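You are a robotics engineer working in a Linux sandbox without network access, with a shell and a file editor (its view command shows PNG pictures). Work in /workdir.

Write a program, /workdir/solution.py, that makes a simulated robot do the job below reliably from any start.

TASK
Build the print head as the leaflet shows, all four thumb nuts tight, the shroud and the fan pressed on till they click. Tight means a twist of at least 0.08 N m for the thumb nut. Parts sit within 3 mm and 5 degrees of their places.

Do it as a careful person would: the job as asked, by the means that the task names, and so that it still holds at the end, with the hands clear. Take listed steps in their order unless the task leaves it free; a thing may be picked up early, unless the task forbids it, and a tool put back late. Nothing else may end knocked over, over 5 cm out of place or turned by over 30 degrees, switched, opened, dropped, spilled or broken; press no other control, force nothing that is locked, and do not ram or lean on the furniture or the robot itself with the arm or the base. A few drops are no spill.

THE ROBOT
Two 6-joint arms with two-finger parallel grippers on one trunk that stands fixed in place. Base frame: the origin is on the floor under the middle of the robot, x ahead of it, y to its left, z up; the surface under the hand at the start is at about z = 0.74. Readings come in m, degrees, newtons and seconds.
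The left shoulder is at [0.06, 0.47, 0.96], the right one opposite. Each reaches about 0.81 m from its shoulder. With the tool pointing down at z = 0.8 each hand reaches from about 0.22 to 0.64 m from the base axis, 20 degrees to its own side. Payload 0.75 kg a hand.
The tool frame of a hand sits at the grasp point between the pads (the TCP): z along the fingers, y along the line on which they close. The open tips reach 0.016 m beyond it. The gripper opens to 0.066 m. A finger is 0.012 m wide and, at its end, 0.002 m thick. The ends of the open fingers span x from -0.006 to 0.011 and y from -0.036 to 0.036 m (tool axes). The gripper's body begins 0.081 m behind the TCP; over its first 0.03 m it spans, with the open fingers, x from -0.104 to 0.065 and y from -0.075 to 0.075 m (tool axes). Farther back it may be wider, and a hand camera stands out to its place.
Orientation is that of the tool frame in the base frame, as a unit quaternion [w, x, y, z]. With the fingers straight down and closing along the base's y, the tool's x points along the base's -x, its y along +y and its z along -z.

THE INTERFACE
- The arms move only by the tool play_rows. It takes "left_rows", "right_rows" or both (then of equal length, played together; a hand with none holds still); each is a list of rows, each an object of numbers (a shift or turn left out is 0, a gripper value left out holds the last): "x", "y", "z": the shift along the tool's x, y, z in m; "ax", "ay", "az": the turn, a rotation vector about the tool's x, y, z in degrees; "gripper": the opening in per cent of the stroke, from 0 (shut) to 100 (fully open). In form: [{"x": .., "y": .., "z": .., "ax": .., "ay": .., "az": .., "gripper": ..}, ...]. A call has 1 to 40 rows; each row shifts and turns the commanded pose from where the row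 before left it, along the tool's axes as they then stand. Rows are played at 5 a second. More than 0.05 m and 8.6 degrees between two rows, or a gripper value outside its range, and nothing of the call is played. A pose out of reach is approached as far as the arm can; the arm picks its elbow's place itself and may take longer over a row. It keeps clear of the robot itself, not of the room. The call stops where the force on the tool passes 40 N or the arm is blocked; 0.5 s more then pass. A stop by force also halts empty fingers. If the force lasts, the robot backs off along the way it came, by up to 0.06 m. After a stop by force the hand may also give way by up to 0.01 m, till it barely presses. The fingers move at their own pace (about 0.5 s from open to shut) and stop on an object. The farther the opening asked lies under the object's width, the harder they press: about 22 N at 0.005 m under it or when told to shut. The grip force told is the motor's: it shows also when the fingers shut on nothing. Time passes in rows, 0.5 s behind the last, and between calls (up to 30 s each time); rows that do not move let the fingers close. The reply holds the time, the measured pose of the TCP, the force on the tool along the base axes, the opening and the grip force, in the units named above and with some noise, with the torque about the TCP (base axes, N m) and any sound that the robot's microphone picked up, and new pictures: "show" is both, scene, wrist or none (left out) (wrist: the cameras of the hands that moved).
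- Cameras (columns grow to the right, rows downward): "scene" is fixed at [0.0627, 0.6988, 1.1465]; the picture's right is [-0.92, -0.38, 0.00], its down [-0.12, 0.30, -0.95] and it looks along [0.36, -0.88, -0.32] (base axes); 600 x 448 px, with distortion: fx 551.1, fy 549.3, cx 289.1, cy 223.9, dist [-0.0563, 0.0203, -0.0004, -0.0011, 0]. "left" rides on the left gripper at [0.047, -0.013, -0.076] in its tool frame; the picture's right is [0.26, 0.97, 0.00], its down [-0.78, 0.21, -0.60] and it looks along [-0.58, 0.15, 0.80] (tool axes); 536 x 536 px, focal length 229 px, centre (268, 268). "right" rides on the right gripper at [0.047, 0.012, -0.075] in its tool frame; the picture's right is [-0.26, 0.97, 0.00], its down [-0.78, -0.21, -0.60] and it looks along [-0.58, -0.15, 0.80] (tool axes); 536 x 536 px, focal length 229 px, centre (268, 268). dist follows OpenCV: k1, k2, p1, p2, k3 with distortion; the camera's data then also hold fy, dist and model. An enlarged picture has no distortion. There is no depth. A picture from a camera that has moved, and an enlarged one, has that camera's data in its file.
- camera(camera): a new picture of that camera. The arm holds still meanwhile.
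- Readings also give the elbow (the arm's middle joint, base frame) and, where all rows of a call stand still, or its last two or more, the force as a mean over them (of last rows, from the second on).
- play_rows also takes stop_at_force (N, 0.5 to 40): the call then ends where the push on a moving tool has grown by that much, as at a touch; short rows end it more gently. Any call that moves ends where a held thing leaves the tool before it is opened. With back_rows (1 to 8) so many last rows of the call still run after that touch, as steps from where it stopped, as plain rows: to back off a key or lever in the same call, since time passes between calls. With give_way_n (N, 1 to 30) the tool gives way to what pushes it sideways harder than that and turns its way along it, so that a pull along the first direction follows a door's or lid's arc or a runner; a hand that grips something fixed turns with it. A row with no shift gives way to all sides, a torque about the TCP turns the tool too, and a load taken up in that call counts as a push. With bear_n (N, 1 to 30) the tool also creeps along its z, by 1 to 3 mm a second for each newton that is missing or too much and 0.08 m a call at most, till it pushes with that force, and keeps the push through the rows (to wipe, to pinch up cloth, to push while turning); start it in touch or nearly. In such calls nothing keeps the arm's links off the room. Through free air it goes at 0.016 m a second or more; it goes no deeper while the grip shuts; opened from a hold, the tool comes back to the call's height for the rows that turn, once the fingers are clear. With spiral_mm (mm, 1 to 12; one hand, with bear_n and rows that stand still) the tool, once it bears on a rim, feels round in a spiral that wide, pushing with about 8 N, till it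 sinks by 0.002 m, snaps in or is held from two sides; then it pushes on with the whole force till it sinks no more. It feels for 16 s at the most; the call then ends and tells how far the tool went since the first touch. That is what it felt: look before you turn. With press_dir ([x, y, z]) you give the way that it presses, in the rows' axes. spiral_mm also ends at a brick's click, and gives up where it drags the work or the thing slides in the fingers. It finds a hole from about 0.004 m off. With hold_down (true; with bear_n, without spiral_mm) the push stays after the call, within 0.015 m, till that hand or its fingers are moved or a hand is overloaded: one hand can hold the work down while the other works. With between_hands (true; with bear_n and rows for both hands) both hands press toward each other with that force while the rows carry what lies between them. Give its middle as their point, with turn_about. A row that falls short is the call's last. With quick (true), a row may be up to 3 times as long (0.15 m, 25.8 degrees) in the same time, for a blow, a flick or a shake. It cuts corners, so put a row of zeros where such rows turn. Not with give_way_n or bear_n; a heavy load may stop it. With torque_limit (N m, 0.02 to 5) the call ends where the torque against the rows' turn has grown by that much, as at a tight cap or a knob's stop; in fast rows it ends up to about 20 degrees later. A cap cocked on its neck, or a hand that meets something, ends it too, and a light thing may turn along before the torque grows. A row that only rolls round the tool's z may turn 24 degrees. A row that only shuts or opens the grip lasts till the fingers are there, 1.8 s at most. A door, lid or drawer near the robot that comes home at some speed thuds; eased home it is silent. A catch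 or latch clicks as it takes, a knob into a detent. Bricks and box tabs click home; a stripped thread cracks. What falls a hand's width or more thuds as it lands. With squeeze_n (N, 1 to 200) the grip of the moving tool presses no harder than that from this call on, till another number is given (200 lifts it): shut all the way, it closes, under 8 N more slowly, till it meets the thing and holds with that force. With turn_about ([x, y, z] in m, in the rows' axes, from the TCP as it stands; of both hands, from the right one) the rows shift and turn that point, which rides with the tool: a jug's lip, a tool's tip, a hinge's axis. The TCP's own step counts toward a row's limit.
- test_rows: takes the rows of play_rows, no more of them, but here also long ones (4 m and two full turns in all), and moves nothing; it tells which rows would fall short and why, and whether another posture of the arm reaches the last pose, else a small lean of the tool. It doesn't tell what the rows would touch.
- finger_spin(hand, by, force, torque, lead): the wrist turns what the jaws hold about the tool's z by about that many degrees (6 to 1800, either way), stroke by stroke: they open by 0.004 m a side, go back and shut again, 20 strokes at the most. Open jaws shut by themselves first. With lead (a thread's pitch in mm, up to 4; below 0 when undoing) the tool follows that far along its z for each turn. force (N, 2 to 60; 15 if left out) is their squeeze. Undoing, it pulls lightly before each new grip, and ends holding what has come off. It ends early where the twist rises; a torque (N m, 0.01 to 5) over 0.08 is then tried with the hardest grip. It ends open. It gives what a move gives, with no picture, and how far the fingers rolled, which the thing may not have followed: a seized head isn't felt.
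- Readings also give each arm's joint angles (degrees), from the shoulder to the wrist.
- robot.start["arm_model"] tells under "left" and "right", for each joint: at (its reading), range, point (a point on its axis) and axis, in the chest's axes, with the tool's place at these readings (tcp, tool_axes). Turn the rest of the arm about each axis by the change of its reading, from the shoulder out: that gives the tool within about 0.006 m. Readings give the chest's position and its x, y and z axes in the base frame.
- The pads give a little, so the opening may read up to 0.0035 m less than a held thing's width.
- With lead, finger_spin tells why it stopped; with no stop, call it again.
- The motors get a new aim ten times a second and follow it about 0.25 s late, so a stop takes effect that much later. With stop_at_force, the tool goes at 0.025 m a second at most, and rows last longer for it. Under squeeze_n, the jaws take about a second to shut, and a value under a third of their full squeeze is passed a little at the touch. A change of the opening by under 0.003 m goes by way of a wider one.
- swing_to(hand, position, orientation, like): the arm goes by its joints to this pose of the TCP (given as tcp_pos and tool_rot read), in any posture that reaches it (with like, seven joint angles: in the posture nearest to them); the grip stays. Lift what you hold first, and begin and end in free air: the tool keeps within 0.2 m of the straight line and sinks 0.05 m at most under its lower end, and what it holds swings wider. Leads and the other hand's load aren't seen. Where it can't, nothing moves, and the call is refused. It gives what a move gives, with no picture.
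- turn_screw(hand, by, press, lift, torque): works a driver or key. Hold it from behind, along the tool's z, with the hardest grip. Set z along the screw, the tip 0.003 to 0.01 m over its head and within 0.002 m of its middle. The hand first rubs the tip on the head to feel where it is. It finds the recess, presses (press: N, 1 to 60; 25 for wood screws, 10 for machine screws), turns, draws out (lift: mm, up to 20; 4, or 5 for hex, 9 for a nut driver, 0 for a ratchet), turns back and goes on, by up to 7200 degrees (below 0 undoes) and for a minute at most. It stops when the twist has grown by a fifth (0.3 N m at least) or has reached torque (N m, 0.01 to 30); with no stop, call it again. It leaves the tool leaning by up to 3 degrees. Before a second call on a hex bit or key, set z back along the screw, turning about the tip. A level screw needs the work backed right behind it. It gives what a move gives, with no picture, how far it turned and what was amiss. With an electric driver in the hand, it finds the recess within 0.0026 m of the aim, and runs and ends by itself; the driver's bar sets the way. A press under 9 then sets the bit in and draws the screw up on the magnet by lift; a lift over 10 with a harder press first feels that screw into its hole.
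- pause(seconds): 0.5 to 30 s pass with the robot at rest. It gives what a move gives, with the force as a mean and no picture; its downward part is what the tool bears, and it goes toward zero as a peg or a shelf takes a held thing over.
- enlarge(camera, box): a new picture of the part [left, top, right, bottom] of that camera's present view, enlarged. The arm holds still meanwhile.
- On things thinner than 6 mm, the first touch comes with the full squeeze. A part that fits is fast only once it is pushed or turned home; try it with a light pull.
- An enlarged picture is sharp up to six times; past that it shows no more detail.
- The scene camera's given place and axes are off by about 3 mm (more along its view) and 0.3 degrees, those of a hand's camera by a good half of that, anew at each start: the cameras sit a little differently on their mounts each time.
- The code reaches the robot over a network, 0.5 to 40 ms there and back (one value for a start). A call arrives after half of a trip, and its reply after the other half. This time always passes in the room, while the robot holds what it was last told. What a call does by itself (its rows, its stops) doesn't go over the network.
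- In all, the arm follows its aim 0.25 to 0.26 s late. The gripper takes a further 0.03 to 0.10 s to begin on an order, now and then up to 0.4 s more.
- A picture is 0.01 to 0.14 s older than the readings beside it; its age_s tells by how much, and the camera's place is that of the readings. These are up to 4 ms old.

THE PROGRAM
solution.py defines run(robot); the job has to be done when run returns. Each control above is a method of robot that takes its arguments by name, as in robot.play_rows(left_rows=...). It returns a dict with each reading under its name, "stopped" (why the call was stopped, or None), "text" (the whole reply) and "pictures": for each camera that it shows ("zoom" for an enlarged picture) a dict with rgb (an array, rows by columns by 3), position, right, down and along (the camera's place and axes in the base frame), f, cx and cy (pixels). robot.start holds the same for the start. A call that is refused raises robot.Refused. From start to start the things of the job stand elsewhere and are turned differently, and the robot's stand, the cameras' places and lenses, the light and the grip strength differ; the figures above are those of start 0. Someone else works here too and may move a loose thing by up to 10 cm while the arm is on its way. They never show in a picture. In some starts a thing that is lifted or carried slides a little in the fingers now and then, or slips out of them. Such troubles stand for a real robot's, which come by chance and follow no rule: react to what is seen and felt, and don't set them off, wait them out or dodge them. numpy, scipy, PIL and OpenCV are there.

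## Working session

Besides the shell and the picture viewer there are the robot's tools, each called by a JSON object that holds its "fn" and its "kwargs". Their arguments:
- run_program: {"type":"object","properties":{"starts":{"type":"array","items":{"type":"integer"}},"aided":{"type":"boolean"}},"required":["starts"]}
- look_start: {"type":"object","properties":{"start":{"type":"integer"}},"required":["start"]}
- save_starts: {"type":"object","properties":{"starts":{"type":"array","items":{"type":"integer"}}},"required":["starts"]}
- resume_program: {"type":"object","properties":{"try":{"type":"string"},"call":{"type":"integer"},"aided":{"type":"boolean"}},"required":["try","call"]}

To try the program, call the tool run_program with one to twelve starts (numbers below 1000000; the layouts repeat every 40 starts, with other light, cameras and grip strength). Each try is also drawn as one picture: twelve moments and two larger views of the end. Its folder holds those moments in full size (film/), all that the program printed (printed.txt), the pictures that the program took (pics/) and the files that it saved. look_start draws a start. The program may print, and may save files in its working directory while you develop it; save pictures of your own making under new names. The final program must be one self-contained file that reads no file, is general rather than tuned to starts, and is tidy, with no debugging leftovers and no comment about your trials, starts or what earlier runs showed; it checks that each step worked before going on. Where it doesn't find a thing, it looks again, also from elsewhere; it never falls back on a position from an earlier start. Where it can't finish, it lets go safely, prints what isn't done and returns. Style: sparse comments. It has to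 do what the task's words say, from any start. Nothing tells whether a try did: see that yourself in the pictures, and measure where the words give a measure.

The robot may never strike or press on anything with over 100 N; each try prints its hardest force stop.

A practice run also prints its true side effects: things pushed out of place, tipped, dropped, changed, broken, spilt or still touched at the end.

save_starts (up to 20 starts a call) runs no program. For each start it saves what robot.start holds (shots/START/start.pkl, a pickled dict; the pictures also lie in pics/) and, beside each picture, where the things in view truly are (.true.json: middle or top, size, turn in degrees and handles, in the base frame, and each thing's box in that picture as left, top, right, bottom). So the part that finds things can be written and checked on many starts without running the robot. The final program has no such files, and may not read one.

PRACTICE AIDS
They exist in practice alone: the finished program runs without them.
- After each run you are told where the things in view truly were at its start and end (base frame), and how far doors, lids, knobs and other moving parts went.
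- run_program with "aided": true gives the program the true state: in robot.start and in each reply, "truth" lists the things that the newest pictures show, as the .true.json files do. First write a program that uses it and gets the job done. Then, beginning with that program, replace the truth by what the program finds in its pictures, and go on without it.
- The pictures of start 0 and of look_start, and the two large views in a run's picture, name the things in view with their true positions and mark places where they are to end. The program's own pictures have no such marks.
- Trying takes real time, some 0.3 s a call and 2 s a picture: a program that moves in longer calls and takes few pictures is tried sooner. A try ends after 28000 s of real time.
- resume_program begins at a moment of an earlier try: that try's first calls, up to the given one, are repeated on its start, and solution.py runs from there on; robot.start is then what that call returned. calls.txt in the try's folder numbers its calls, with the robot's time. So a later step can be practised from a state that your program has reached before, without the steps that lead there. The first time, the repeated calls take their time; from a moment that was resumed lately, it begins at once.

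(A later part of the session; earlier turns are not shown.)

```bash
cd /workdir; cat src/handle.py
```

```text
TIP = np.array([0, 0, 0.016])
# For pressing on each kind: the height of its top, the gap between the fingertips and their place along its y (mm).
TOPS = {'round': (9, 7, 0), 'hex': (9, 7, 0), 'wheel': (10, 12, 0), 'mount': (8, 8, 0), 'hotend': (22, 8, 7),
        'shroud': (26, 34, 0), 'fan': (10, 10, 0)}
CLICKING = ('shroud', 'fan')


def take_hold(bench, arm, part, grasp):
    def goal(height=0.0):
        return shifted(part.T @ grasp.onto, UP * height)

    print('== pick', part.kind, part.T[:2, 3] * 1000, arm.side, 'tilt', grasp.tilt, grasp.lean, 'width', grasp.width, 'clock %.0f' % dbg.clock)  #DBG
    bench.travel(arm, goal(0.045), grasp.opening)
    part.doubt(0.001, 0.13 if part.kind == 'hex' else 0.02)
    bench.check(arm, part)
    arm.settle(goal(0.016), PAD, across=0.002, height=0.005, tries=3)
    bench.check(arm, part)
    arm.move(goal())
    arm.settle(goal(), PAD, across=0.0013, height=0.0015, lean=0.035, tries=4)
    if np.linalg.norm(arm.miss(goal(), PAD)[:3]) < 0.005:
        arm.jaws(0)
    dbg.true(part.kind, part.T[:3, 3])  #DBG
    print('    closed', arm.width, arm.miss(goal(), PAD) * MM)  #DBG
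    if not max(grasp.width - 0.0045, 0.001) < arm.width < grasp.width + 0.002:
        arm.jaws(grasp.opening)
        part.doubt(0.003, 0.1)
        part.missed.append((arm.side, goal()[:3, :3]))
        raise Setback('the fingers missed the %s' % part.kind)
    part.grip = inv(grasp.T) @ grasp.onto @ inv(arm.pose()) @ part.T
    part.grip = frame([0, -apply(part.grip, apply(grasp.T, PAD))[1], 0]) @ part.grip
    arm.held, part.width = part, arm.width


def pick(bench, arm, part, grasp):
    take_hold(bench, arm, part, grasp)
    arm.move(shifted(arm.pose(), UP * 0.014), still=0)


def inspect(bench, arm):
    """A close look at the part in the hand and at the plate behind it."""
    part = arm.held
    view = arm.picture(arm.box_around(apply(part.grip, part.shape.corners), 110))
    good = bench.fit_grip(arm, view)
    if part is not bench.plate and bench.plate in bench.parts:
        bench.sight(arm, view, bench.plate)
    dbg.view(view, arm)  #DBG
    return good


def release(arm):
    part, T = arm.held, arm.pose() @ arm.held.grip
    part.grip, arm.held = None, None
    part.put(T, 0.0015, 0.03)
    arm.jaws(arm.width + 0.009)
    arm.move(shifted(arm.pose(), UP * 0.04))


def set_down(bench, arm, seat):
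    part = arm.held

    def goal(height=0.0):
        return shifted(seat, UP * height) @ inv(part.grip)

    height = max(0.015, 0.5 * part.shape.radius)
    bench.travel(arm, goal(height))
    bench.look(arm)
    inspect(bench, arm)
    if np.abs(gap(goal(height), arm.pose())[3:]).max() > 0.1:
        bench.travel(arm, goal(height))
    for _ in range(3):
        arm.move(goal(-0.0015))
        if arm.miss(goal(), PAD)[2] > -0.003:
            break
    else:
        arm.bear(6)
        arm.lean(0)
    print('    down', seat[:2, 3] * 1000, arm.miss(goal(), PAD) * MM, 'press %.1f' % arm.press)  #DBG
    release(arm)
    bench.check(arm, part)
    dbg.true(part.kind, part.T[:3, 3])  #DBG


def relay(bench, part, plan):
    _, arm, grasp, seat = plan
    if part is bench.plate and handle_of(bench):
        take_hold(bench, arm, part, grasp)
        arm.move(seat @ inv(part.grip), 0.006)
        print('    slid', seat[:2, 3] * 1000, arm.miss(seat @ inv(part.grip), PAD) * MM, 'press %.1f' % arm.press)  #DBG
        release(arm)
        bench.check(arm, part)
        dbg.true(part.kind, part.T[:3, 3])  #DBG
    else:
        pick(bench, arm, part, grasp)
        set_down(bench, arm, seat)


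def put_away(bench, arm):
    part = arm.held
    seats, costs = free_places(bench, part, [arm])
    poses = seats @ inv(part.grip)
    for i in np.argsort(costs + strain(arm, poses) + np.random.uniform(0, 0.5, len(costs)))[:300]:
        if workable(bench, arm, poses[i], part.width + 0.009, part, {}) < np.inf:
            return set_down(bench, arm, seats[i])
    set_down(bench, arm, part.T)


def site_plate(bench, seat=np.eye(4), hands=1):
    """Bring the plate to where it is easy to work on and so many hands reach this seat; parts in its way are moved."""
    plate = bench.plate
    for _ in range(6):
        for _, T, hull, blocking in [place for place in plate_places(bench) if len(reaching(bench, place[1] @ seat)) >= hands][:20]:
            if np.allclose(T, plate.T) and not blocking:
                return
            move = plan_relay(bench, blocking, bench.arms, hull) if blocking else (plate, plan_move(bench, plate, T[None], 50, {}))
            if move and move[1]:
                print('== site', T[:2, 3], [p.kind for p in blocking])  #DBG
                relay(bench, *move)
                break
        else:
            return


def fetch(bench, kind, seat):
    """Take up a part of this kind so that it can go to its seat; gives the arm and the seat as it will be turned."""
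    plate = bench.plate
    for detours in range(5):
        seats = np.array([plate.T @ seat @ turned(np.radians(a)) for a in TURNS[kind]])
        inward = (plate.T[:2, 3] - seats[0, :2, 3]) / 0.05
        loose, cache, best = [p for p in bench.lying() if p.kind == kind], {}, None
        if not loose:
            break
        for part in loose:
            plan = plan_move(bench, part, seats, STEEPEST[kind], cache, lambda T: -0.5 * T[:, :2, 0] @ inward,
                             best[1][0] if best else 9 + 8 * detours)
            best = (part, plan) if plan else best
        if best:
            part, (_, arm, grasp, place) = best
            seat = inv(plate.T) @ place
            pick(bench, arm, part, grasp)
            return arm, seat
        readiest = [min(bench.arms, key=lambda a: upright(a, seats[:1, :3, 3], 0.09)[0])]
        move = plan_relay(bench, loose, readiest if detours else reaching(bench, seats[0]) or readiest)
        move = move or plan_relay(bench, [p for p in loose if not reaching(bench, p.T)], bench.arms)
        move = move or plan_clearing(bench, loose)
        if move:
            relay(bench, *move)
        else:
            site_plate(bench, seat, 2 - detours % 2)
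    bench.parts = [p for p in bench.parts if p.kind != kind]
    raise Setback('there is no %s within reach' % kind)


class Fitting:
    """A part on its way to a seat on the plate, which it first meets lead above that."""

    def __init__(self, bench, arm, seat, lead):
        self.bench, self.arm, self.part, self.seat, self.lead = bench, arm, arm.held, seat, lead
        self.grip, self.turns, self.clicks, self.snaps = None, 0.0, bench.clicks, arm.snaps

    @property
    def place(self):
        return self.bench.plate.T @ self.seat

    def goal(self, height=0.0):
        return shifted(self.place, UP * height) @ inv(self.part.grip)

    def off(self):
        """How far the held part is beside its seat and above it."""
        e = gap(self.arm.pose() @ self.part.grip, self.place)
        print('    off', e * MM, 'press %.1f' % self.arm.press, self.arm.force)  #DBG
        return np.hypot(*e[:2]), e[2]

    def approach(self, height):
        self.bench.travel(self.arm, self.goal(self.lead + height))
        self.bench.check(self.arm, self.bench.plate)

    def snagged(self):
        self.bench.check(self.arm, self.bench.plate)
        return False

    def line_up(self):
        """Hover just over the seat; tells whether the part is ready to go down."""
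        arm = self.arm
        if not inspect(self.bench, arm):
            arm.move(shifted(self.goal(self.lead + 0.02), np.random.uniform(-0.01, 0.01, 3) * [1, 1, 0]))
            return self.snagged()
        point = self.part.grip[:3, 3]
        arm.settle(self.goal(self.lead + 0.0035), point, across=0.0012, height=0.002)
        return self.snagged() or arm.settle(self.goal(self.lead + 0.003), point, across=0.0006, height=0.0022) or self.snagged()

    def review(self):
        self.bench.plate.doubt(0.001, 0.015)
        self.bench.look(self.arm)
        inspect(self.bench, self.arm)
        return self.off()

    def comes_along(self):
        """Lift the held part a little; where the plate follows, set it down again and say so."""
        arm, plate, rest = self.arm, self.bench.plate, self.arm.pose()

        def resting():
            return refine(arm.picture(), Body(plate.shape, plate.T, spread([0.001] * 3 + [0.005] * 3), arm.blockers())).score

        before = resting()
        arm.settle(shifted(rest, UP * 0.011), PAD, across=0.003, height=0.002, tries=3)
        fast = resting() < max(0.7 * before, 0.3)
        print('    pull', before, fast)  #DBG
        if fast:
            arm.move(shifted(rest, -UP * 0.002), 0.004)
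        return fast

    def insert(self):
        arm, lead = self.arm, self.lead
        last = 0.001 if self.part.kind in CLICKING else -0.001
        first = max(lead - 0.007, last)
        self.approach(0.014)
        for _ in range(8):
            if not self.line_up():
                continue
            arm.move(self.goal(first), 0.003)
            if self.off()[1] < max(lead - 0.0035, 0.0032):
                if first > last:
                    arm.move(self.goal(last), 0.007)
                beside, above = self.review()
                if beside < 0.0025 and above < max(lead - 0.006, 0.0032):
                    self.grip = self.part.grip
                    return release(arm)
            arm.move(self.goal(lead + 0.008))
            self.bench.plate.doubt(0.001, 0.015)
            self.bench.check(arm, self.bench.plate)
        raise Setback('the %s would not go on' % self.part.kind)

    def hand_at(self, height, ahead, along=0.0):
        """The upright hand, turned as it is, with its fingertips over the part."""
        x = self.arm.pose()[:3, 0]
        R = rot([0, 0, np.arctan2(-x[1], -x[0])]) @ DOWN
        return frame(apply(self.place, [0, along, height]), R) @ frame([-ahead, 0, 0] - TIP)

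    def press(self, forces):
        """Push on the part with the fingertips, ever harder till it clicks."""
        arm, (top, width, along) = self.arm, np.array(TOPS[self.part.kind]) / 1000
        arm.move(self.hand_at(top + self.lead + 0.004, 0.0035, along), grip=width)
        arm.settle(self.hand_at(top + 0.005, 0.0035, along), TIP, across=0.0012, height=0.003)
        arm.move(self.hand_at(top - 0.002, 0.0035, along), 0.003)
        for force in forces:
            arm.bear(force)
            if self.bench.clicks > self.clicks:
                break
        arm.lean(0)
        arm.move(shifted(arm.pose(), UP * 0.03))
        self.bench.plate.doubt(0.002, 0.03)

    def rests(self, height=0.0):
        """Whether the part is seen to rest on its seat, or that far above it."""
        bench, arm, plate, shape = self.bench, self.arm, self.bench.plate, self.part.shape
        bench.look(arm)
        view = arm.picture(arm.box_at(apply(self.place, shape.centre), shape.radius + 0.012))
        bench.sight(arm, view, plate)
        view.T, place = arm.pose() @ arm.eye, shifted(self.place, UP * height)
        cov = spread([0.0007, 0.0007, 0.003, 0.02, 0.02, 0.02])
        blockers = arm.blockers() + [(s, plate.T @ T, -0.0005) for s, T in bench.pieces]
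        poses = [place @ frame([0, 0, 0.014 * a], rot([a, 0, 0])) for a in ((0, 0.12, 0.24) if self.part.kind == 'hotend' else (0,))]
        body = max((locate(view, shape, T, cov, blockers) for T in poses), key=lambda b: b.score)
        above = (apply(body.T, shape.corners) - apply(place, shape.corners))[:, 2].max()
        print('    rests %.2f/%d c%.2f above %.1f' % (body.score, body.count, coloured(view, body), above * 1000), gap(body.T, self.place) * MM)  #DBG
        dbg.view(view, arm)  #DBG
        dbg.true(self.part.kind, self.place[:3, 3])  #DBG
        dbg.true('plate', plate.T[:3, 3])  #DBG
        return body.score > PASS[self.part.kind] and coloured(view, body) > 0.5 and above < (0.0055 if len(poses) > 1 else 0.003)

    def home(self):
        """See to it that the part is on its seat, and has clicked if it should."""
        kind = self.part.kind
        if kind in CLICKING:
            self.press((10, 18, 26, 31))
            print('    CLICKS', self.bench.clicks)  #DBG
            seated = self.rests()
            return self.bench.clicks > self.clicks or seated and kind == 'fan' and self.arm.snaps > self.snaps
        if kind != 'hotend' and self.rests():
            return True
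        self.press((8,))
        return self.rests()

    def retake(self):
        """Grip the part again as it was held, and lift it; False if it is fast."""
        bench, arm, part = self.bench, self.arm, self.part
        bench.plate.shape, hand = Shape.joined(bench.pieces), self.place @ inv(self.grip)
        arm.move(shifted(hand, UP * 0.03), grip=part.width + 0.012)
        arm.settle(shifted(hand, UP * 0.015), PAD, across=0.0012, height=0.003)
        arm.settle(shifted(hand, UP * 0.001), PAD, across=0.0013, height=0.002, tries=3)
        arm.jaws(0)
        if abs(arm.width - part.width) > 0.003:
            arm.jaws(part.width + 0.012)
            raise Setback('the %s is not on its seat' % part.kind)
        arm.held, part.grip = part, inv(arm.pose()) @ self.place
        bench.parts.append(part)
        if part.kind in CLICKING and self.comes_along():
            release(arm)
            return False
        arm.move(self.goal(self.lead + 0.01))
        return True

    def fit(self):
        for attempt in range(3):
            if attempt and not self.retake():
                return True
            self.insert()
            self.show()
            if self.home():
                return True
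        return False

    def show(self, height=0.0):
        """From now on the plate is looked for with this part on it."""
        bench = self.bench
        bench.parts = [p for p in bench.parts if p is not self.part]
        bench.plate.shape = Shape.joined(bench.pieces + [(self.part.shape, shifted(self.seat, UP * height))])

    def done(self):
        self.show()
        self.bench.pieces.append((self.part.shape, self.seat))
        self.bench.loose[self.part.kind] -= 1


class Nut(Fitting):
    """A thumb nut is spun down by its rim; the last turns are made by bearing on its top, which also pins the loose plate."""

    END, PITCH, TURNS = np.radians(168), 0.0008, 6.0

    def snagged(self):
        """A nut that dips onto its post may catch the thread; the plate then lifts with it and looks amiss."""
        return not self.bench.look(self.arm)[1][self.bench.plate]

    def threaded(self):
        """Whether the nut is seen at the very start of the thread; across the line of sight that shows best."""
        beside, above = self.review()
        hand = self.arm.pose()
        top = apply(hand @ self.part.grip, UP * 0.008)
        ray = top - apply(hand, self.arm.eye[:3, 3])
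        across = np.linalg.norm(np.cross(top - apply(self.place, UP * 0.014), ray)) / np.linalg.norm(ray)
        print('    across %.2f' % (across * 1000))  #DBG
        return across < 0.0007 and beside < 0.0014 and above < self.lead - 0.0006

    def start(self):
        """Set the nut on its post and give it a first turn."""
        arm, lead = self.arm, self.lead
        q = arm.solve(self.goal(lead))
        if q is not None:
            self.seat = self.seat @ turned(q[5] * arm.chain.clockwise + np.radians(160))
        self.approach(0.022)
        for _ in range(8):
            if not self.line_up():
                continue
            arm.move(self.goal(lead - 0.005), 0.003)
            arm.lean(4)
            if self.threaded() or self.comes_along():
                arm.held = None
                self.show(self.up)
                return self.stroke()
        raise Setback('the nut would not start')

    def stroke(self):
        arm, begun = self.arm, self.arm.wound
        arm.lean(4)
        arm.roll(self.END - arm.wound)
        self.turns += (arm.wound - begun) / 2 / np.pi
        arm.lean(0, [opening(0.026)])

    @property
    def up(self):
        return self.PITCH * max(self.TURNS + 0.2 - self.turns, 0)

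    def follow_plate(self):
        """Find the plate again, which may have turned with the nut."""
        bench, arm, plate = self.bench, self.arm, self.bench.plate
        self.show(self.up)
        view, before, pivot = arm.picture(), plate.T, frame(self.place[:3, 3])
        uv, c = view.project(self.place[:3, 3])
        for angles, reach in ((np.arange(-12, 5, 2), 5), (np.arange(-60, 13, 3), 35), (np.arange(0, 360, 3), 10)):
            poses = [pivot @ turned(a) @ inv(pivot) @ before for a in np.radians(angles)]
            for _, k, shift in search(view, plate.shape, poses, reach, arm.blockers(), 1 + reach / 20)[:3]:
                plate.put(shifted(poses[k], view.on_plane(uv + shift, pivot[2, 3]) - pivot[:3, 3]), 0.002 + reach / 2e4, 0.04)
                seen = bench.sight(arm, view, plate)
                dbg.view(view, arm)  #DBG
                if seen:
                    self.turns += min(gap(plate.T, before)[5], 0) / 2 / np.pi
                    dbg.nut(self, before)  #DBG
                    return
        plate.put(before, 0.002, 0.03)
        bench.parts.remove(plate)
        raise Setback('the plate has moved')

    def spin(self):
        """Run the nut most of the way down; False if it isn't on its post."""
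        arm = self.arm
        for _ in range(9):
            if self.turns > self.TURNS - 1.7:
                break
            arm.roll(-self.END - arm.wound)
            self.follow_plate()
            goal = self.hand_at(self.up + 0.005, 0.0005)
            arm.settle(goal, TIP, across=0.0013, height=0.002, tries=6)
            if np.abs(arm.miss(goal, TIP)[:3]).max() > 0.003:
                continue
            arm.jaws(0)
            if arm.width > 0.015:
                self.stroke()
                continue
            arm.move(shifted(goal, UP * 0.025), grip=0.026)
            if not self.rests(self.up):
                return False
        return True

    def come_back(self):
        bench = self.bench
        self.arm = arm = min(bench.arms, key=lambda a: upright(a, self.place[None, :3, 3], 0.09)[0])
        out = self.place[:3, 3] - arm.shoulder
        bench.travel(arm, frame(self.place[:3, 3] + UP * 0.055, rot([0, 0, np.arctan2(out[1], out[0])]) @ DOWN), 0.026)
        bench.check(arm, bench.plate)

    def onto_top(self, wound, ahead):
        arm = self.arm
        arm.move(self.hand_at(self.up + 0.015, ahead), still=0)
        arm.roll(wound - arm.wound, after=[opening(0.012)])
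        self.follow_plate()
        arm.settle(self.hand_at(self.up + 0.0125, ahead), TIP, across=0.0007, height=0.002, lean=0.012)
        arm.move(self.hand_at(self.up + 0.008, ahead), 0.003)

    def rub(self, turn):
        """A light stroke on top: the fingertips slip once the nut is seated."""
        self.onto_top(-self.END, 0)
        self.arm.lean(9)
        self.arm.roll(np.radians(turn))
        self.turns += turn / 360
        self.arm.lean(0)

    def wrench(self, force, limit):
        """Bear hard on the nut and turn; tells whether the twist rose to the limit."""
        arm, inward, x = self.arm, (self.bench.plate.T - self.place)[:2, 3], self.arm.pose()[:2, 0]
        wound = arm.wound + np.arctan2(x[1], x[0]) - np.arctan2(inward[1], inward[0]) - 0.3
        self.onto_top(np.clip((wound + np.pi) % (2 * np.pi) - np.pi, -self.END, self.END - 0.8), 0.003)
        arm.bear(force)
        begun = arm.wound  #DBG
        tight = not arm.roll(np.radians(45), 2.6, torque_limit=limit)
        print('    WRENCH', tight, limit, 'rolled %.1f' % np.degrees(arm.wound - begun), 'twist %.3f' % arm.twist, 'press %.1f' % arm.press)  #DBG
        arm.lean(0)
        return tight

    def tighten(self):
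        while self.turns < self.TURNS - 0.02:
            self.rub(np.clip(360 * (self.TURNS - self.turns), 30, 320))
        for attempt in range(12):
            tight = self.wrench(min(25 + attempt, 29), 0.11 if attempt < 2 else 0.095)
            if tight:
                break
            if attempt % 3 == 2:
                self.rub(200)
        self.arm.move(shifted(self.arm.pose(), UP * 0.025))
        self.follow_plate()
        return tight
```

```bash
cd /workdir; cat src/bench.py src/find.py
```

```text
KIT = {'plate': 1, 'mount': 1, 'hotend': 1, 'shroud': 1, 'fan': 1, 'wheel': 4, 'nut': 4, 'round': 2, 'hex': 2}
# The turn (degrees) after which each kind looks the same again.
PERIOD = {'plate': 360, 'mount': 360, 'hotend': 360, 'shroud': 180, 'fan': 90, 'hex': 60, 'wheel': 1, 'nut': 1, 'round': 1}
SWAY = np.array([0.0015, 0.0003, 0.001, 0.01, 0.04, 0.02])


class Part:
    """A loose part; it rests on the table unless a hand holds it at the pose grip."""

    def __init__(self, kind, filt):
        self.kind, self.shape, self.filt = kind, SHAPES[kind], filt
        self.at = filt.add(np.zeros(3), np.zeros(3))
        self.grip, self.width, self.sure, self.score, self.missed = None, 0.0, False, 0.0, []

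    @property
    def T(self):
        x, y, yaw = self.filt.x[self.at]
        return frame([x, y, TABLE], rot([0, 0, yaw]))

    def put(self, T, shift, turn):
        self.filt.reset(self.at, [T[0, 3], T[1, 3], heading(T)], np.zeros(3))
        self.doubt(shift, turn)

    def doubt(self, shift, turn):
        self.filt.loosen(self.at, [shift, shift, turn * (self.kind not in ROUND)])


class Bench:
    """Both arms and what is known of the parts on the table."""

    def __init__(self, robot):
        self.filt, self.table = Filter(), Table()
        self.arms = [Arm(robot, side, self.filt) for side in ('left', 'right')]
        self.parts, self.loose, self.doubts = [], dict(KIT), []
        self.plate = Part('plate', self.filt)
        self.pieces = [(self.plate.shape, np.eye(4))]

    def lying(self, but=None):
        return [p for p in self.parts if p.grip is None and p is not but]

    @property
    def clicks(self):
        """How many catches were heard to take, less those heard to let go."""
        return sum(arm.snaps - arm.pops for arm in self.arms)

    def missing(self):
        return [kind for kind, count in self.loose.items() if sum(p.kind == kind and p.sure for p in self.parts) < count]

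    def linked(self, arm, view, part):
        """How a part's pose in a picture changes with the filter's state, and the noise that no fit gets below."""
        at = part.T[:3, 3]
        H = -arm.slopes(at)
        H[[0, 1, 5], part.at] = np.eye(3)
        ray, depth = at - view.T[:3, 3], view.project(at)[1][2]
        edge, span = 0.00008 + 0.25 * depth / view.f, part.shape.radius
        noise = np.diag([edge ** 2] * 3 + [(edge / span) ** 2] * 3)
        noise[:3, :3] += np.outer(ray, ray) / (ray @ ray) * (edge * depth / span) ** 2
        return H, noise

    def learn(self, arm, view, part, body):
        H, noise = self.linked(arm, view, part)
        damp = np.linalg.inv(np.eye(6) + body.info @ noise)
        self.filt.update(H, damp @ body.info, damp @ (body.info @ gap(body.T, part.T) + body.pull))

    def sight(self, arm, view, part):
        """Match one part in a picture and learn from it where the part and the hand are."""
        view.T, T = arm.pose() @ arm.eye, part.T
        uv, c = view.project(apply(T, part.shape.centre))
        size = part.shape.radius * view.f / max(c[2], 0.01)
        if c[2] < 0.02 or size < 4 or (uv < -size).any() or (uv > view.size + size).any():
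            return None
        H, noise = self.linked(arm, view, part)
        others = [(p.shape, p.T, 0.001) for p in self.lying(part) if np.linalg.norm(p.T[:2, 3] - T[:2, 3]) < 0.15]
        cov = H @ self.filt.P @ H.T + noise / 4
        n = int(np.sqrt(cov[5, 5]) / 0.04) * (part.kind not in ROUND)
        body = locate(view, part.shape, T, cov, arm.blockers() + others, np.arange(-n, n + 1) * 0.1)
        good = body.count >= 16 and body.score > PASS[part.kind] and body.surprise < 30 and not (part.kind == 'round' and brassy(view, body))
        dbg.fit(view, part, body, good, T)  #DBG
        if good:
            self.learn(arm, view, part, body)
        return good if body.count >= 16 else None

    def look(self, arm, box=None):
        """Take a picture; tells for each part whether it was found (None: out of sight)."""
        view = arm.picture(box)
        found = {part: self.sight(arm, view, part) for part in sorted(self.lying(), key=lambda p: -p.shape.radius)}
        view.T = arm.pose() @ arm.eye
        dbg.view(view, arm)  #DBG
        return view, found

    def check(self, arm, part):
        """Look that a part is still where it was, or forget it."""
        if self.look(arm)[1][part]:
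            return
        part.doubt(0.003, 0.05)
        if not self.look(arm, arm.box_at(apply(part.T, part.shape.centre), part.shape.radius + 0.015))[1][part]:
            self.parts.remove(part)
            raise Setback('the %s is not where it was' % part.kind)

    def identify(self, arm, at, kinds):
        """Enlarge a spot, fit these kinds to it and keep the best that passes as a part."""
        shapes = {kind: self.plate.shape if kind == 'plate' else SHAPES[kind] for kind in kinds}
        view = arm.picture(arm.box_at(at, max(s.radius for s in shapes.values()) * 1.1 + 0.006))
        blockers = arm.blockers() + [(p.shape, p.T, 0.001) for p in self.lying() if np.linalg.norm(p.T[:3, 3] - at) < 0.15]
        H, fits = arm.slopes(at), []
        for kind, shape in shapes.items():
            centre = view.on_plane(view.project(at)[0], TABLE + min(shape.centre[2], 0.01))
            uv, c = view.project(centre)
            poses = [frame([*centre[:2], TABLE]) @ turned(a) for a in np.radians(np.arange(0, PERIOD[kind], 6))]
            cov = H @ self.filt.P @ H.T + spread([0.004, 0.004, 0.001, 0.01, 0.01, 0.1 * (kind not in ROUND)])
            for _, k, shift in search(view, shape, poses, int((0.5 * shape.radius + 0.002) * view.f / c[2]), blockers, 1.5 + view.f / 900)[:6]:
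                body = Body(shape, shifted(poses[k], view.on_plane(uv + shift, centre[2]) - centre), cov, blockers)
                body.colour = coloured(view, refine(view, body, (7, 6, 5, 4, 3, 2, 2)))
                dbg.cand(kind, body)  #DBG
                # Pictures of the parts stand at the back, so a find there has to be a clear one.
                least = PASS[kind] + (0.28 if centre[0] > 0.7 or on_paper(view, body) else 0.02)
                if body.count >= 30 and body.score > least and body.colour > 0.6 and body.surprise < 25:
                    fits.append((body.score + 0.2 * body.colour, kind, body))
        dbg.view(view, arm)  #DBG
        if fits:
            _, kind, body = max(fits, key=lambda f: f[0])
            flipped = body.T @ turned(np.pi)
            if kind == 'mount' and telling(view, body.shape, flipped, blockers) > telling(view, body.shape, body.T, blockers):
                body = refine(view, Body(body.shape, flipped, body.root @ body.root.T, blockers))
            part = self.plate if kind == 'plate' else Part(kind, self.filt)
            if part in self.parts and part.score > body.score:
                return
            centre = apply(body.T, part.shape.centre)
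            part.put(shifted(body.T, view.on_plane(view.project(centre)[0], TABLE + part.shape.centre[2]) - centre), 0.1, 0.5)
            self.learn(arm, view, part, body)
            self.parts = [p for p in self.parts if p is not part] + [part]
            part.sure, part.score = body.score > PASS[kind] + 0.25, body.score
            print('  found', kind, part.T[:2, 3] * 1000, '%.0f' % np.degrees(heading(part.T)), '%.2f %.2f' % (body.score, getattr(body, 'colour', -1)))  #DBG

    def scan(self, arm, least=0.55):
        """Take a picture; confirm or forget the parts that it should show, and take in new ones."""
        view, found = self.look(arm)
        for part in found:
            centre = apply(part.T, part.shape.centre)
            doubtful = found[part] is False or found[part] is None and not part.sure
            if doubtful and view.open_to(centre[None], arm.blockers(margin=0.004), 12)[0] and view.steep(centre):
                found[part] = self.sight(arm, arm.picture(arm.box_at(centre, part.shape.radius + 0.012)), part)
                if found[part] is False:
                    print('  forget', part.kind, part.T[:2, 3] * 1000)  #DBG
                    self.parts.remove(part)
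            part.sure |= bool(found[part])
        view.T = arm.pose() @ arm.eye
        for uv, kinds in self.table.spots(view, arm.blockers(margin=0.002), least):
            at = view.on_plane(uv, TABLE + 0.003)
            kinds = [kind for kind in kinds if kind in self.missing()]
            near = min(np.linalg.norm((at - a.shoulder)[:2]) for a in self.arms) < 0.78
            if kinds and near and view.open_to(at[None], [(p.shape, p.T, 0.004) for p in self.lying()])[0]:
                dbg.spot(at, kinds)  #DBG
                self.identify(arm, at, kinds)
                view.T = arm.pose() @ arm.eye
        self.parts = [p for p in self.parts if p.sure or p.kind in self.missing()]
        return view

    def fit_grip(self, arm, view):
        """Find how the held part sits in the fingers, in which it may have slid and swung."""
        part, T, view.T = arm.held, view.T, arm.eye
        fingers = [(s, F, 0.0006) for s, F in hand_parts(np.eye(4), arm.width)]

        def fit(grip):
            lever = np.eye(6)
            lever[:3, 3:] = np.cross(np.eye(3), grip[:3, 3] - PAD).T
            return locate(view, part.shape, grip, lever @ spread(SWAY) @ lever.T, fingers)

        body = fit(part.grip)
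        if body.score < PASS[part.kind] + 0.15:
            down, pivot = -arm.pose()[2, :3], frame(apply(inv(part.grip), PAD))
            grips = [frame(PAD + down * slide, rot([0, pitch, 0])) @ frame(-PAD) @ part.grip @ pivot @ turned(yaw) @ inv(pivot)
                     for slide in (0, 0.002, 0.004, 0.006) for pitch in np.arange(-0.3, 0.31, 0.1)
                     for yaw in (np.arange(-0.9, 0.91, 0.075) if part is self.plate else (0,))]
            ranked = search(view, part.shape, grips, int(view.f / 60), fingers, 1 + view.f / 900)
            other = max([body] + [fit(grips[k]) for _, k, _ in ranked[:8]], key=lambda b: b.score)
            body = other if other.score > body.score + 0.08 else body
        dbg.grip(view, part, body, arm)  #DBG
        view.T = T
        if body.score > PASS[part.kind]:
            part.grip = body.T
        return body.score > PASS[part.kind]

    def room(self, T, width, part=None, within=0.012):
        """The least distance between a hand at this pose and anything on the bench."""
        pieces = hand_parts(T, width) + [(SHAPES['palm'], T)]
        palm = apply(T, SHAPES['palm'].corners)
        height = palm[:, 2] - TABLE
        # Tall things stand at the back of the table, leaning away.
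        least = min(within, height.min() - 0.005, (self.table.margin(palm) + 0.5 * height + (palm[:, 0] < 0.6)).min())
        for other in self.lying(part):
            place = other.T
            for shape, F in pieces:
                least = min(least, clearance(shape, F, other.shape, place, within))
        return least

    def rise(self, arm, T, margin):
        """How far a hand at this pose must rise to pass over what lies there."""
        pieces = hand_parts(T, arm.width) + [(SHAPES['palm'], T)] + ([(arm.held.shape, T @ arm.held.grip)] if arm.held else [])
        pts = np.vstack([apply(F, shape.pts[::3]) for shape, F in pieces])
        need = TABLE - pts[:, 2].min()
        for other in self.lying():
            near = np.linalg.norm(pts[:, :2] - apply(other.T, other.shape.centre)[:2], axis=1) < other.shape.radius + 0.02
            if near.any():
                need = max(need, TABLE + other.shape.corners[:, 2].max() - pts[near, 2].min())
        return need + margin

    def travel(self, arm, goal, grip=None):
        """Go to a pose, over whatever lies between."""
        for other in self.arms:
            if other is not arm and not other.parked:
                self.park(other)
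        if not self.swing(arm, goal, grip):
            raise Setback('the %s arm did not get through' % arm.side)

    def swing(self, arm, goal, grip=None):
        end = arm.solve(goal)
        if end is None:
            return False
        start, margin = arm.pose(), max(0.016, 0.6 * arm.held.shape.radius) if arm.held else 0.025
        n = int(max(np.linalg.norm(gap(goal, start)[:3]) / 0.04, np.abs(end - arm.q).max() / 0.13)) + 1
        joints = np.linspace(arm.q, end, n + 1)
        poses = [arm.pose(q) for q in joints]
        level = np.linspace(start[2, 3], goal[2, 3], n + 1)
        need = np.array([T[2, 3] + self.rise(arm, T, margin) for T in poses])
        need = np.max([need, np.r_[need[1:], 0], np.r_[0, need[:-1]]], axis=0)
        if n < 2:
            need[:] = 0
        path = [arm.chain.raised(q, z - T[2, 3]) for q, T, z in zip(joints, poses, np.maximum(level, need))]
        if need[0] < start[2, 3]:
            path = path[1:]
        if need[-1] > goal[2, 3]:
            path.append(end)
        return arm.follow(path, grip)

    def park(self, arm):
        self.swing(arm, frame([0.33, 0.4 * arm.sign, TABLE + 0.2], rot([0, 0, -0.25 * arm.sign]) @ DOWN))
        arm.parked = True


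# Radius of a part's spot on the table, and how much wider the bare ring round it is.
SIZES = [(0.042, 1.75, ('plate', 'mount')), (0.019, 2.0, ('shroud', 'fan', 'hotend')),
         (0.0095, 1.8, ('wheel', 'nut')), (0.0055, 1.9, ('round', 'hex'))]
# Least and greatest brightness, red to green and blue to green, relative to the wood.
TONES = {
    'dark': ((0, 0.8, 0.9), (0.9, 1.08, 1.55)), 'grey': ((0.4, 0.78, 1.05), (9, 1.03, 1.55)),
    'light': ((0.9, 0.78, 1.05), (9, 1.03, 1.55)), 'brass': ((0, 0.85, 0), (9, 1.45, 0.85)),
    'red': ((0, 1.3, 0.8), (9, 9, 1.4)), 'orange': ((0, 1.17, 0.5), (9, 1.8, 1.1)),
    'blue': ((0, 0, 1.55), (9, 0.7, 9)), 'teal': ((0, 0, 0.95), (9, 0.74, 1.5)),
}


def share(view, points, name):
    """The share of these points that have a colour."""
    r, g, b = (view.sample(view.norm, view.project(points)[0][None])[0] + 0.03).T
    tone = np.c_[g, r / g, b / g]
    return ((tone > TONES[name][0]) & (tone < TONES[name][1])).all(1).mean()


def coloured(view, body):
    """The share of a fitted body's sample points that have the colour they should."""
    shares = []
    for name, points in body.shape.colours:
        points = apply(body.T, np.array(points) / 1000)
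        points = points[view.open_to(points, [(body.shape, body.T, -0.0003), *body.blockers])]
        if len(points) > 1:
            shares.append(share(view, points, name))
    return np.mean(shares) if shares else 0


def on_paper(view, body):
    """Whether the ground round a body is bluer than the wood."""
    ring = apply(body.T, [(*p, 0) for p in circle(body.shape.radius + 0.005, sides=24)])
    uv = view.project(ring)[0][None]
    told = view.open_to(ring, [(body.shape, body.T, 0.001), *body.blockers]) & (view.sample(view.rgb, uv)[0, :, 0] < 245)
    r, _, b = (view.sample(view.norm, uv)[0, told] + 0.03).T
    return told.sum() > 5 and np.median(b / r) > 1.12


def brassy(view, body):
    """A hex spacer looks like a round one while its top glares."""
    return share(view, apply(body.T, np.array(body.shape.colours[0][1]) / 1000), 'brass') > 0.5


def foreign(view):
    """Where a picture shows something other than wood, be that in shade or overexposed."""
    r, g, b = np.moveaxis(view.norm + 0.03, -1, 0)
    g = np.where(view.rgb[..., 1] > 240, np.maximum(g, b), g)
    r = np.where(view.rgb[..., 0] > 240, np.maximum(r, g), r)
    tone = np.log(np.dstack([g, r / g, b / g]))
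    bare = ((g > 0.36) & (np.abs(tone[..., 1]) < 0.11) & (np.abs(tone[..., 2]) < 0.16)).astype(np.float32)
    weight = cv2.GaussianBlur(bare, (0, 0), 9) + 1e-3
    local = cv2.GaussianBlur(tone * bare[..., None], (0, 0), 9) / weight[..., None]
    odd = (np.linalg.norm((tone - local) / [0.45, 0.09, 0.13], axis=2) > 1) | (weight < 0.15)
    return cv2.morphologyEx(odd.astype(np.uint8), cv2.MORPH_CLOSE, np.ones((3, 3), np.uint8))


class Table:
    """A map of the table top, seen from above."""

    CELL, LOW = 0.002, np.array([0.1, -0.56])

    def __init__(self):
        self.votes = np.zeros((340, 560), np.float32)
        self.covered = np.zeros(self.votes.shape, np.uint8)
        self.depth = None

    @property
    def points(self):
        cells = np.moveaxis(np.indices(self.votes.shape), 0, -1)
        return np.dstack([self.LOW + cells * self.CELL, np.full(self.votes.shape, TABLE + 0.003)])

    def cells(self, points):
        return np.clip(np.round((points[:, :2] - self.LOW) / self.CELL).astype(np.int32), 0, np.array(self.votes.shape, np.int32) - 1)

    def flatten(self, view, blockers):
        """Which cells a picture shows, and which of them aren't bare."""
        points = self.points
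        coarse = points[1::3, 1::3]
        seen = view.open_to(coarse.reshape(-1, 3), blockers).reshape(coarse.shape[:2]) & view.steep(coarse)
        seen = (cv2.resize(seen.astype(np.float32), self.votes.shape[::-1]) > 0.9).astype(np.float32)
        return seen, seen * view.sample(foreign(view).astype(np.float32), view.project(points)[0])

    def spots(self, view, blockers, least):
        """Pixels where something of a part's size stands out, with the kinds of that size and colour; large ones first."""
        seen, odd = self.flatten(view, blockers)
        points, out = self.points, []
        for radius, wider, kinds in SIZES:
            k = radius / self.CELL
            n = int(k * wider + 2)
            d = np.hypot(*np.mgrid[-n:n + 1, -n:n + 1])
            (inside, a), (around, b) = ([cv2.filter2D(m, -1, (zone / zone.sum()).astype(np.float32)) for m in (odd, seen)]
                                        for zone in (d <= k, np.abs(d - k * wider) < 1.5))
            score = (inside / (a + 1e-3) - around / (b + 1e-3)) * (a > 0.8) * (b > 0.5)
            disc = np.c_[np.argwhere(d <= k) - n, np.zeros((d <= k).sum())] * self.CELL
            while score.max() > least:
                i, j = np.unravel_index(score.argmax(), score.shape)
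                fitting = [kind for kind in kinds if share(view, points[i, j] + disc, SHAPES[kind].colours[0][0]) > 0.08]
                out.append((view.project(points[i, j])[0], fitting))
                cv2.circle(score, (int(j), int(i)), int(1.5 * k) + 1, 0, -1)
        return out

    def see(self, view, blockers):
        seen, odd = self.flatten(view, blockers)
        self.votes += seen - 2 * odd
        self.depth = None

    def cover(self, hull):
        cv2.fillConvexPoly(self.covered, self.cells(hull)[:, ::-1].copy(), 1)
        self.depth = None

    def margin(self, points):
        """How far points lie inside the part of the table that is free of strange things."""
        if self.depth is None:
            free = (self.votes > 0).astype(np.uint8) | cv2.dilate(self.covered, np.ones((13, 13), np.uint8))
            free = cv2.medianBlur(free, 3)
            free &= cv2.dilate(cv2.fillConvexPoly(np.zeros_like(free), cv2.convexHull(cv2.findNonZero(self.covered)), 1),
                               cv2.getStructuringElement(cv2.MORPH_ELLIPSE, (61, 61)))
            inside, outside = (cv2.distanceTransform(m, cv2.DIST_L2, 5) for m in (free, 1 - free))
            self.depth = (inside - outside) * self.CELL
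        return self.depth[tuple(self.cells(points).T)]

    def holds(self, hull, margin):
        rim = np.vstack([hull + (np.roll(hull, 1, 0) - hull) * t for t in np.arange(0, 1, 0.2)])
        return self.margin(rim).min() >= margin
```

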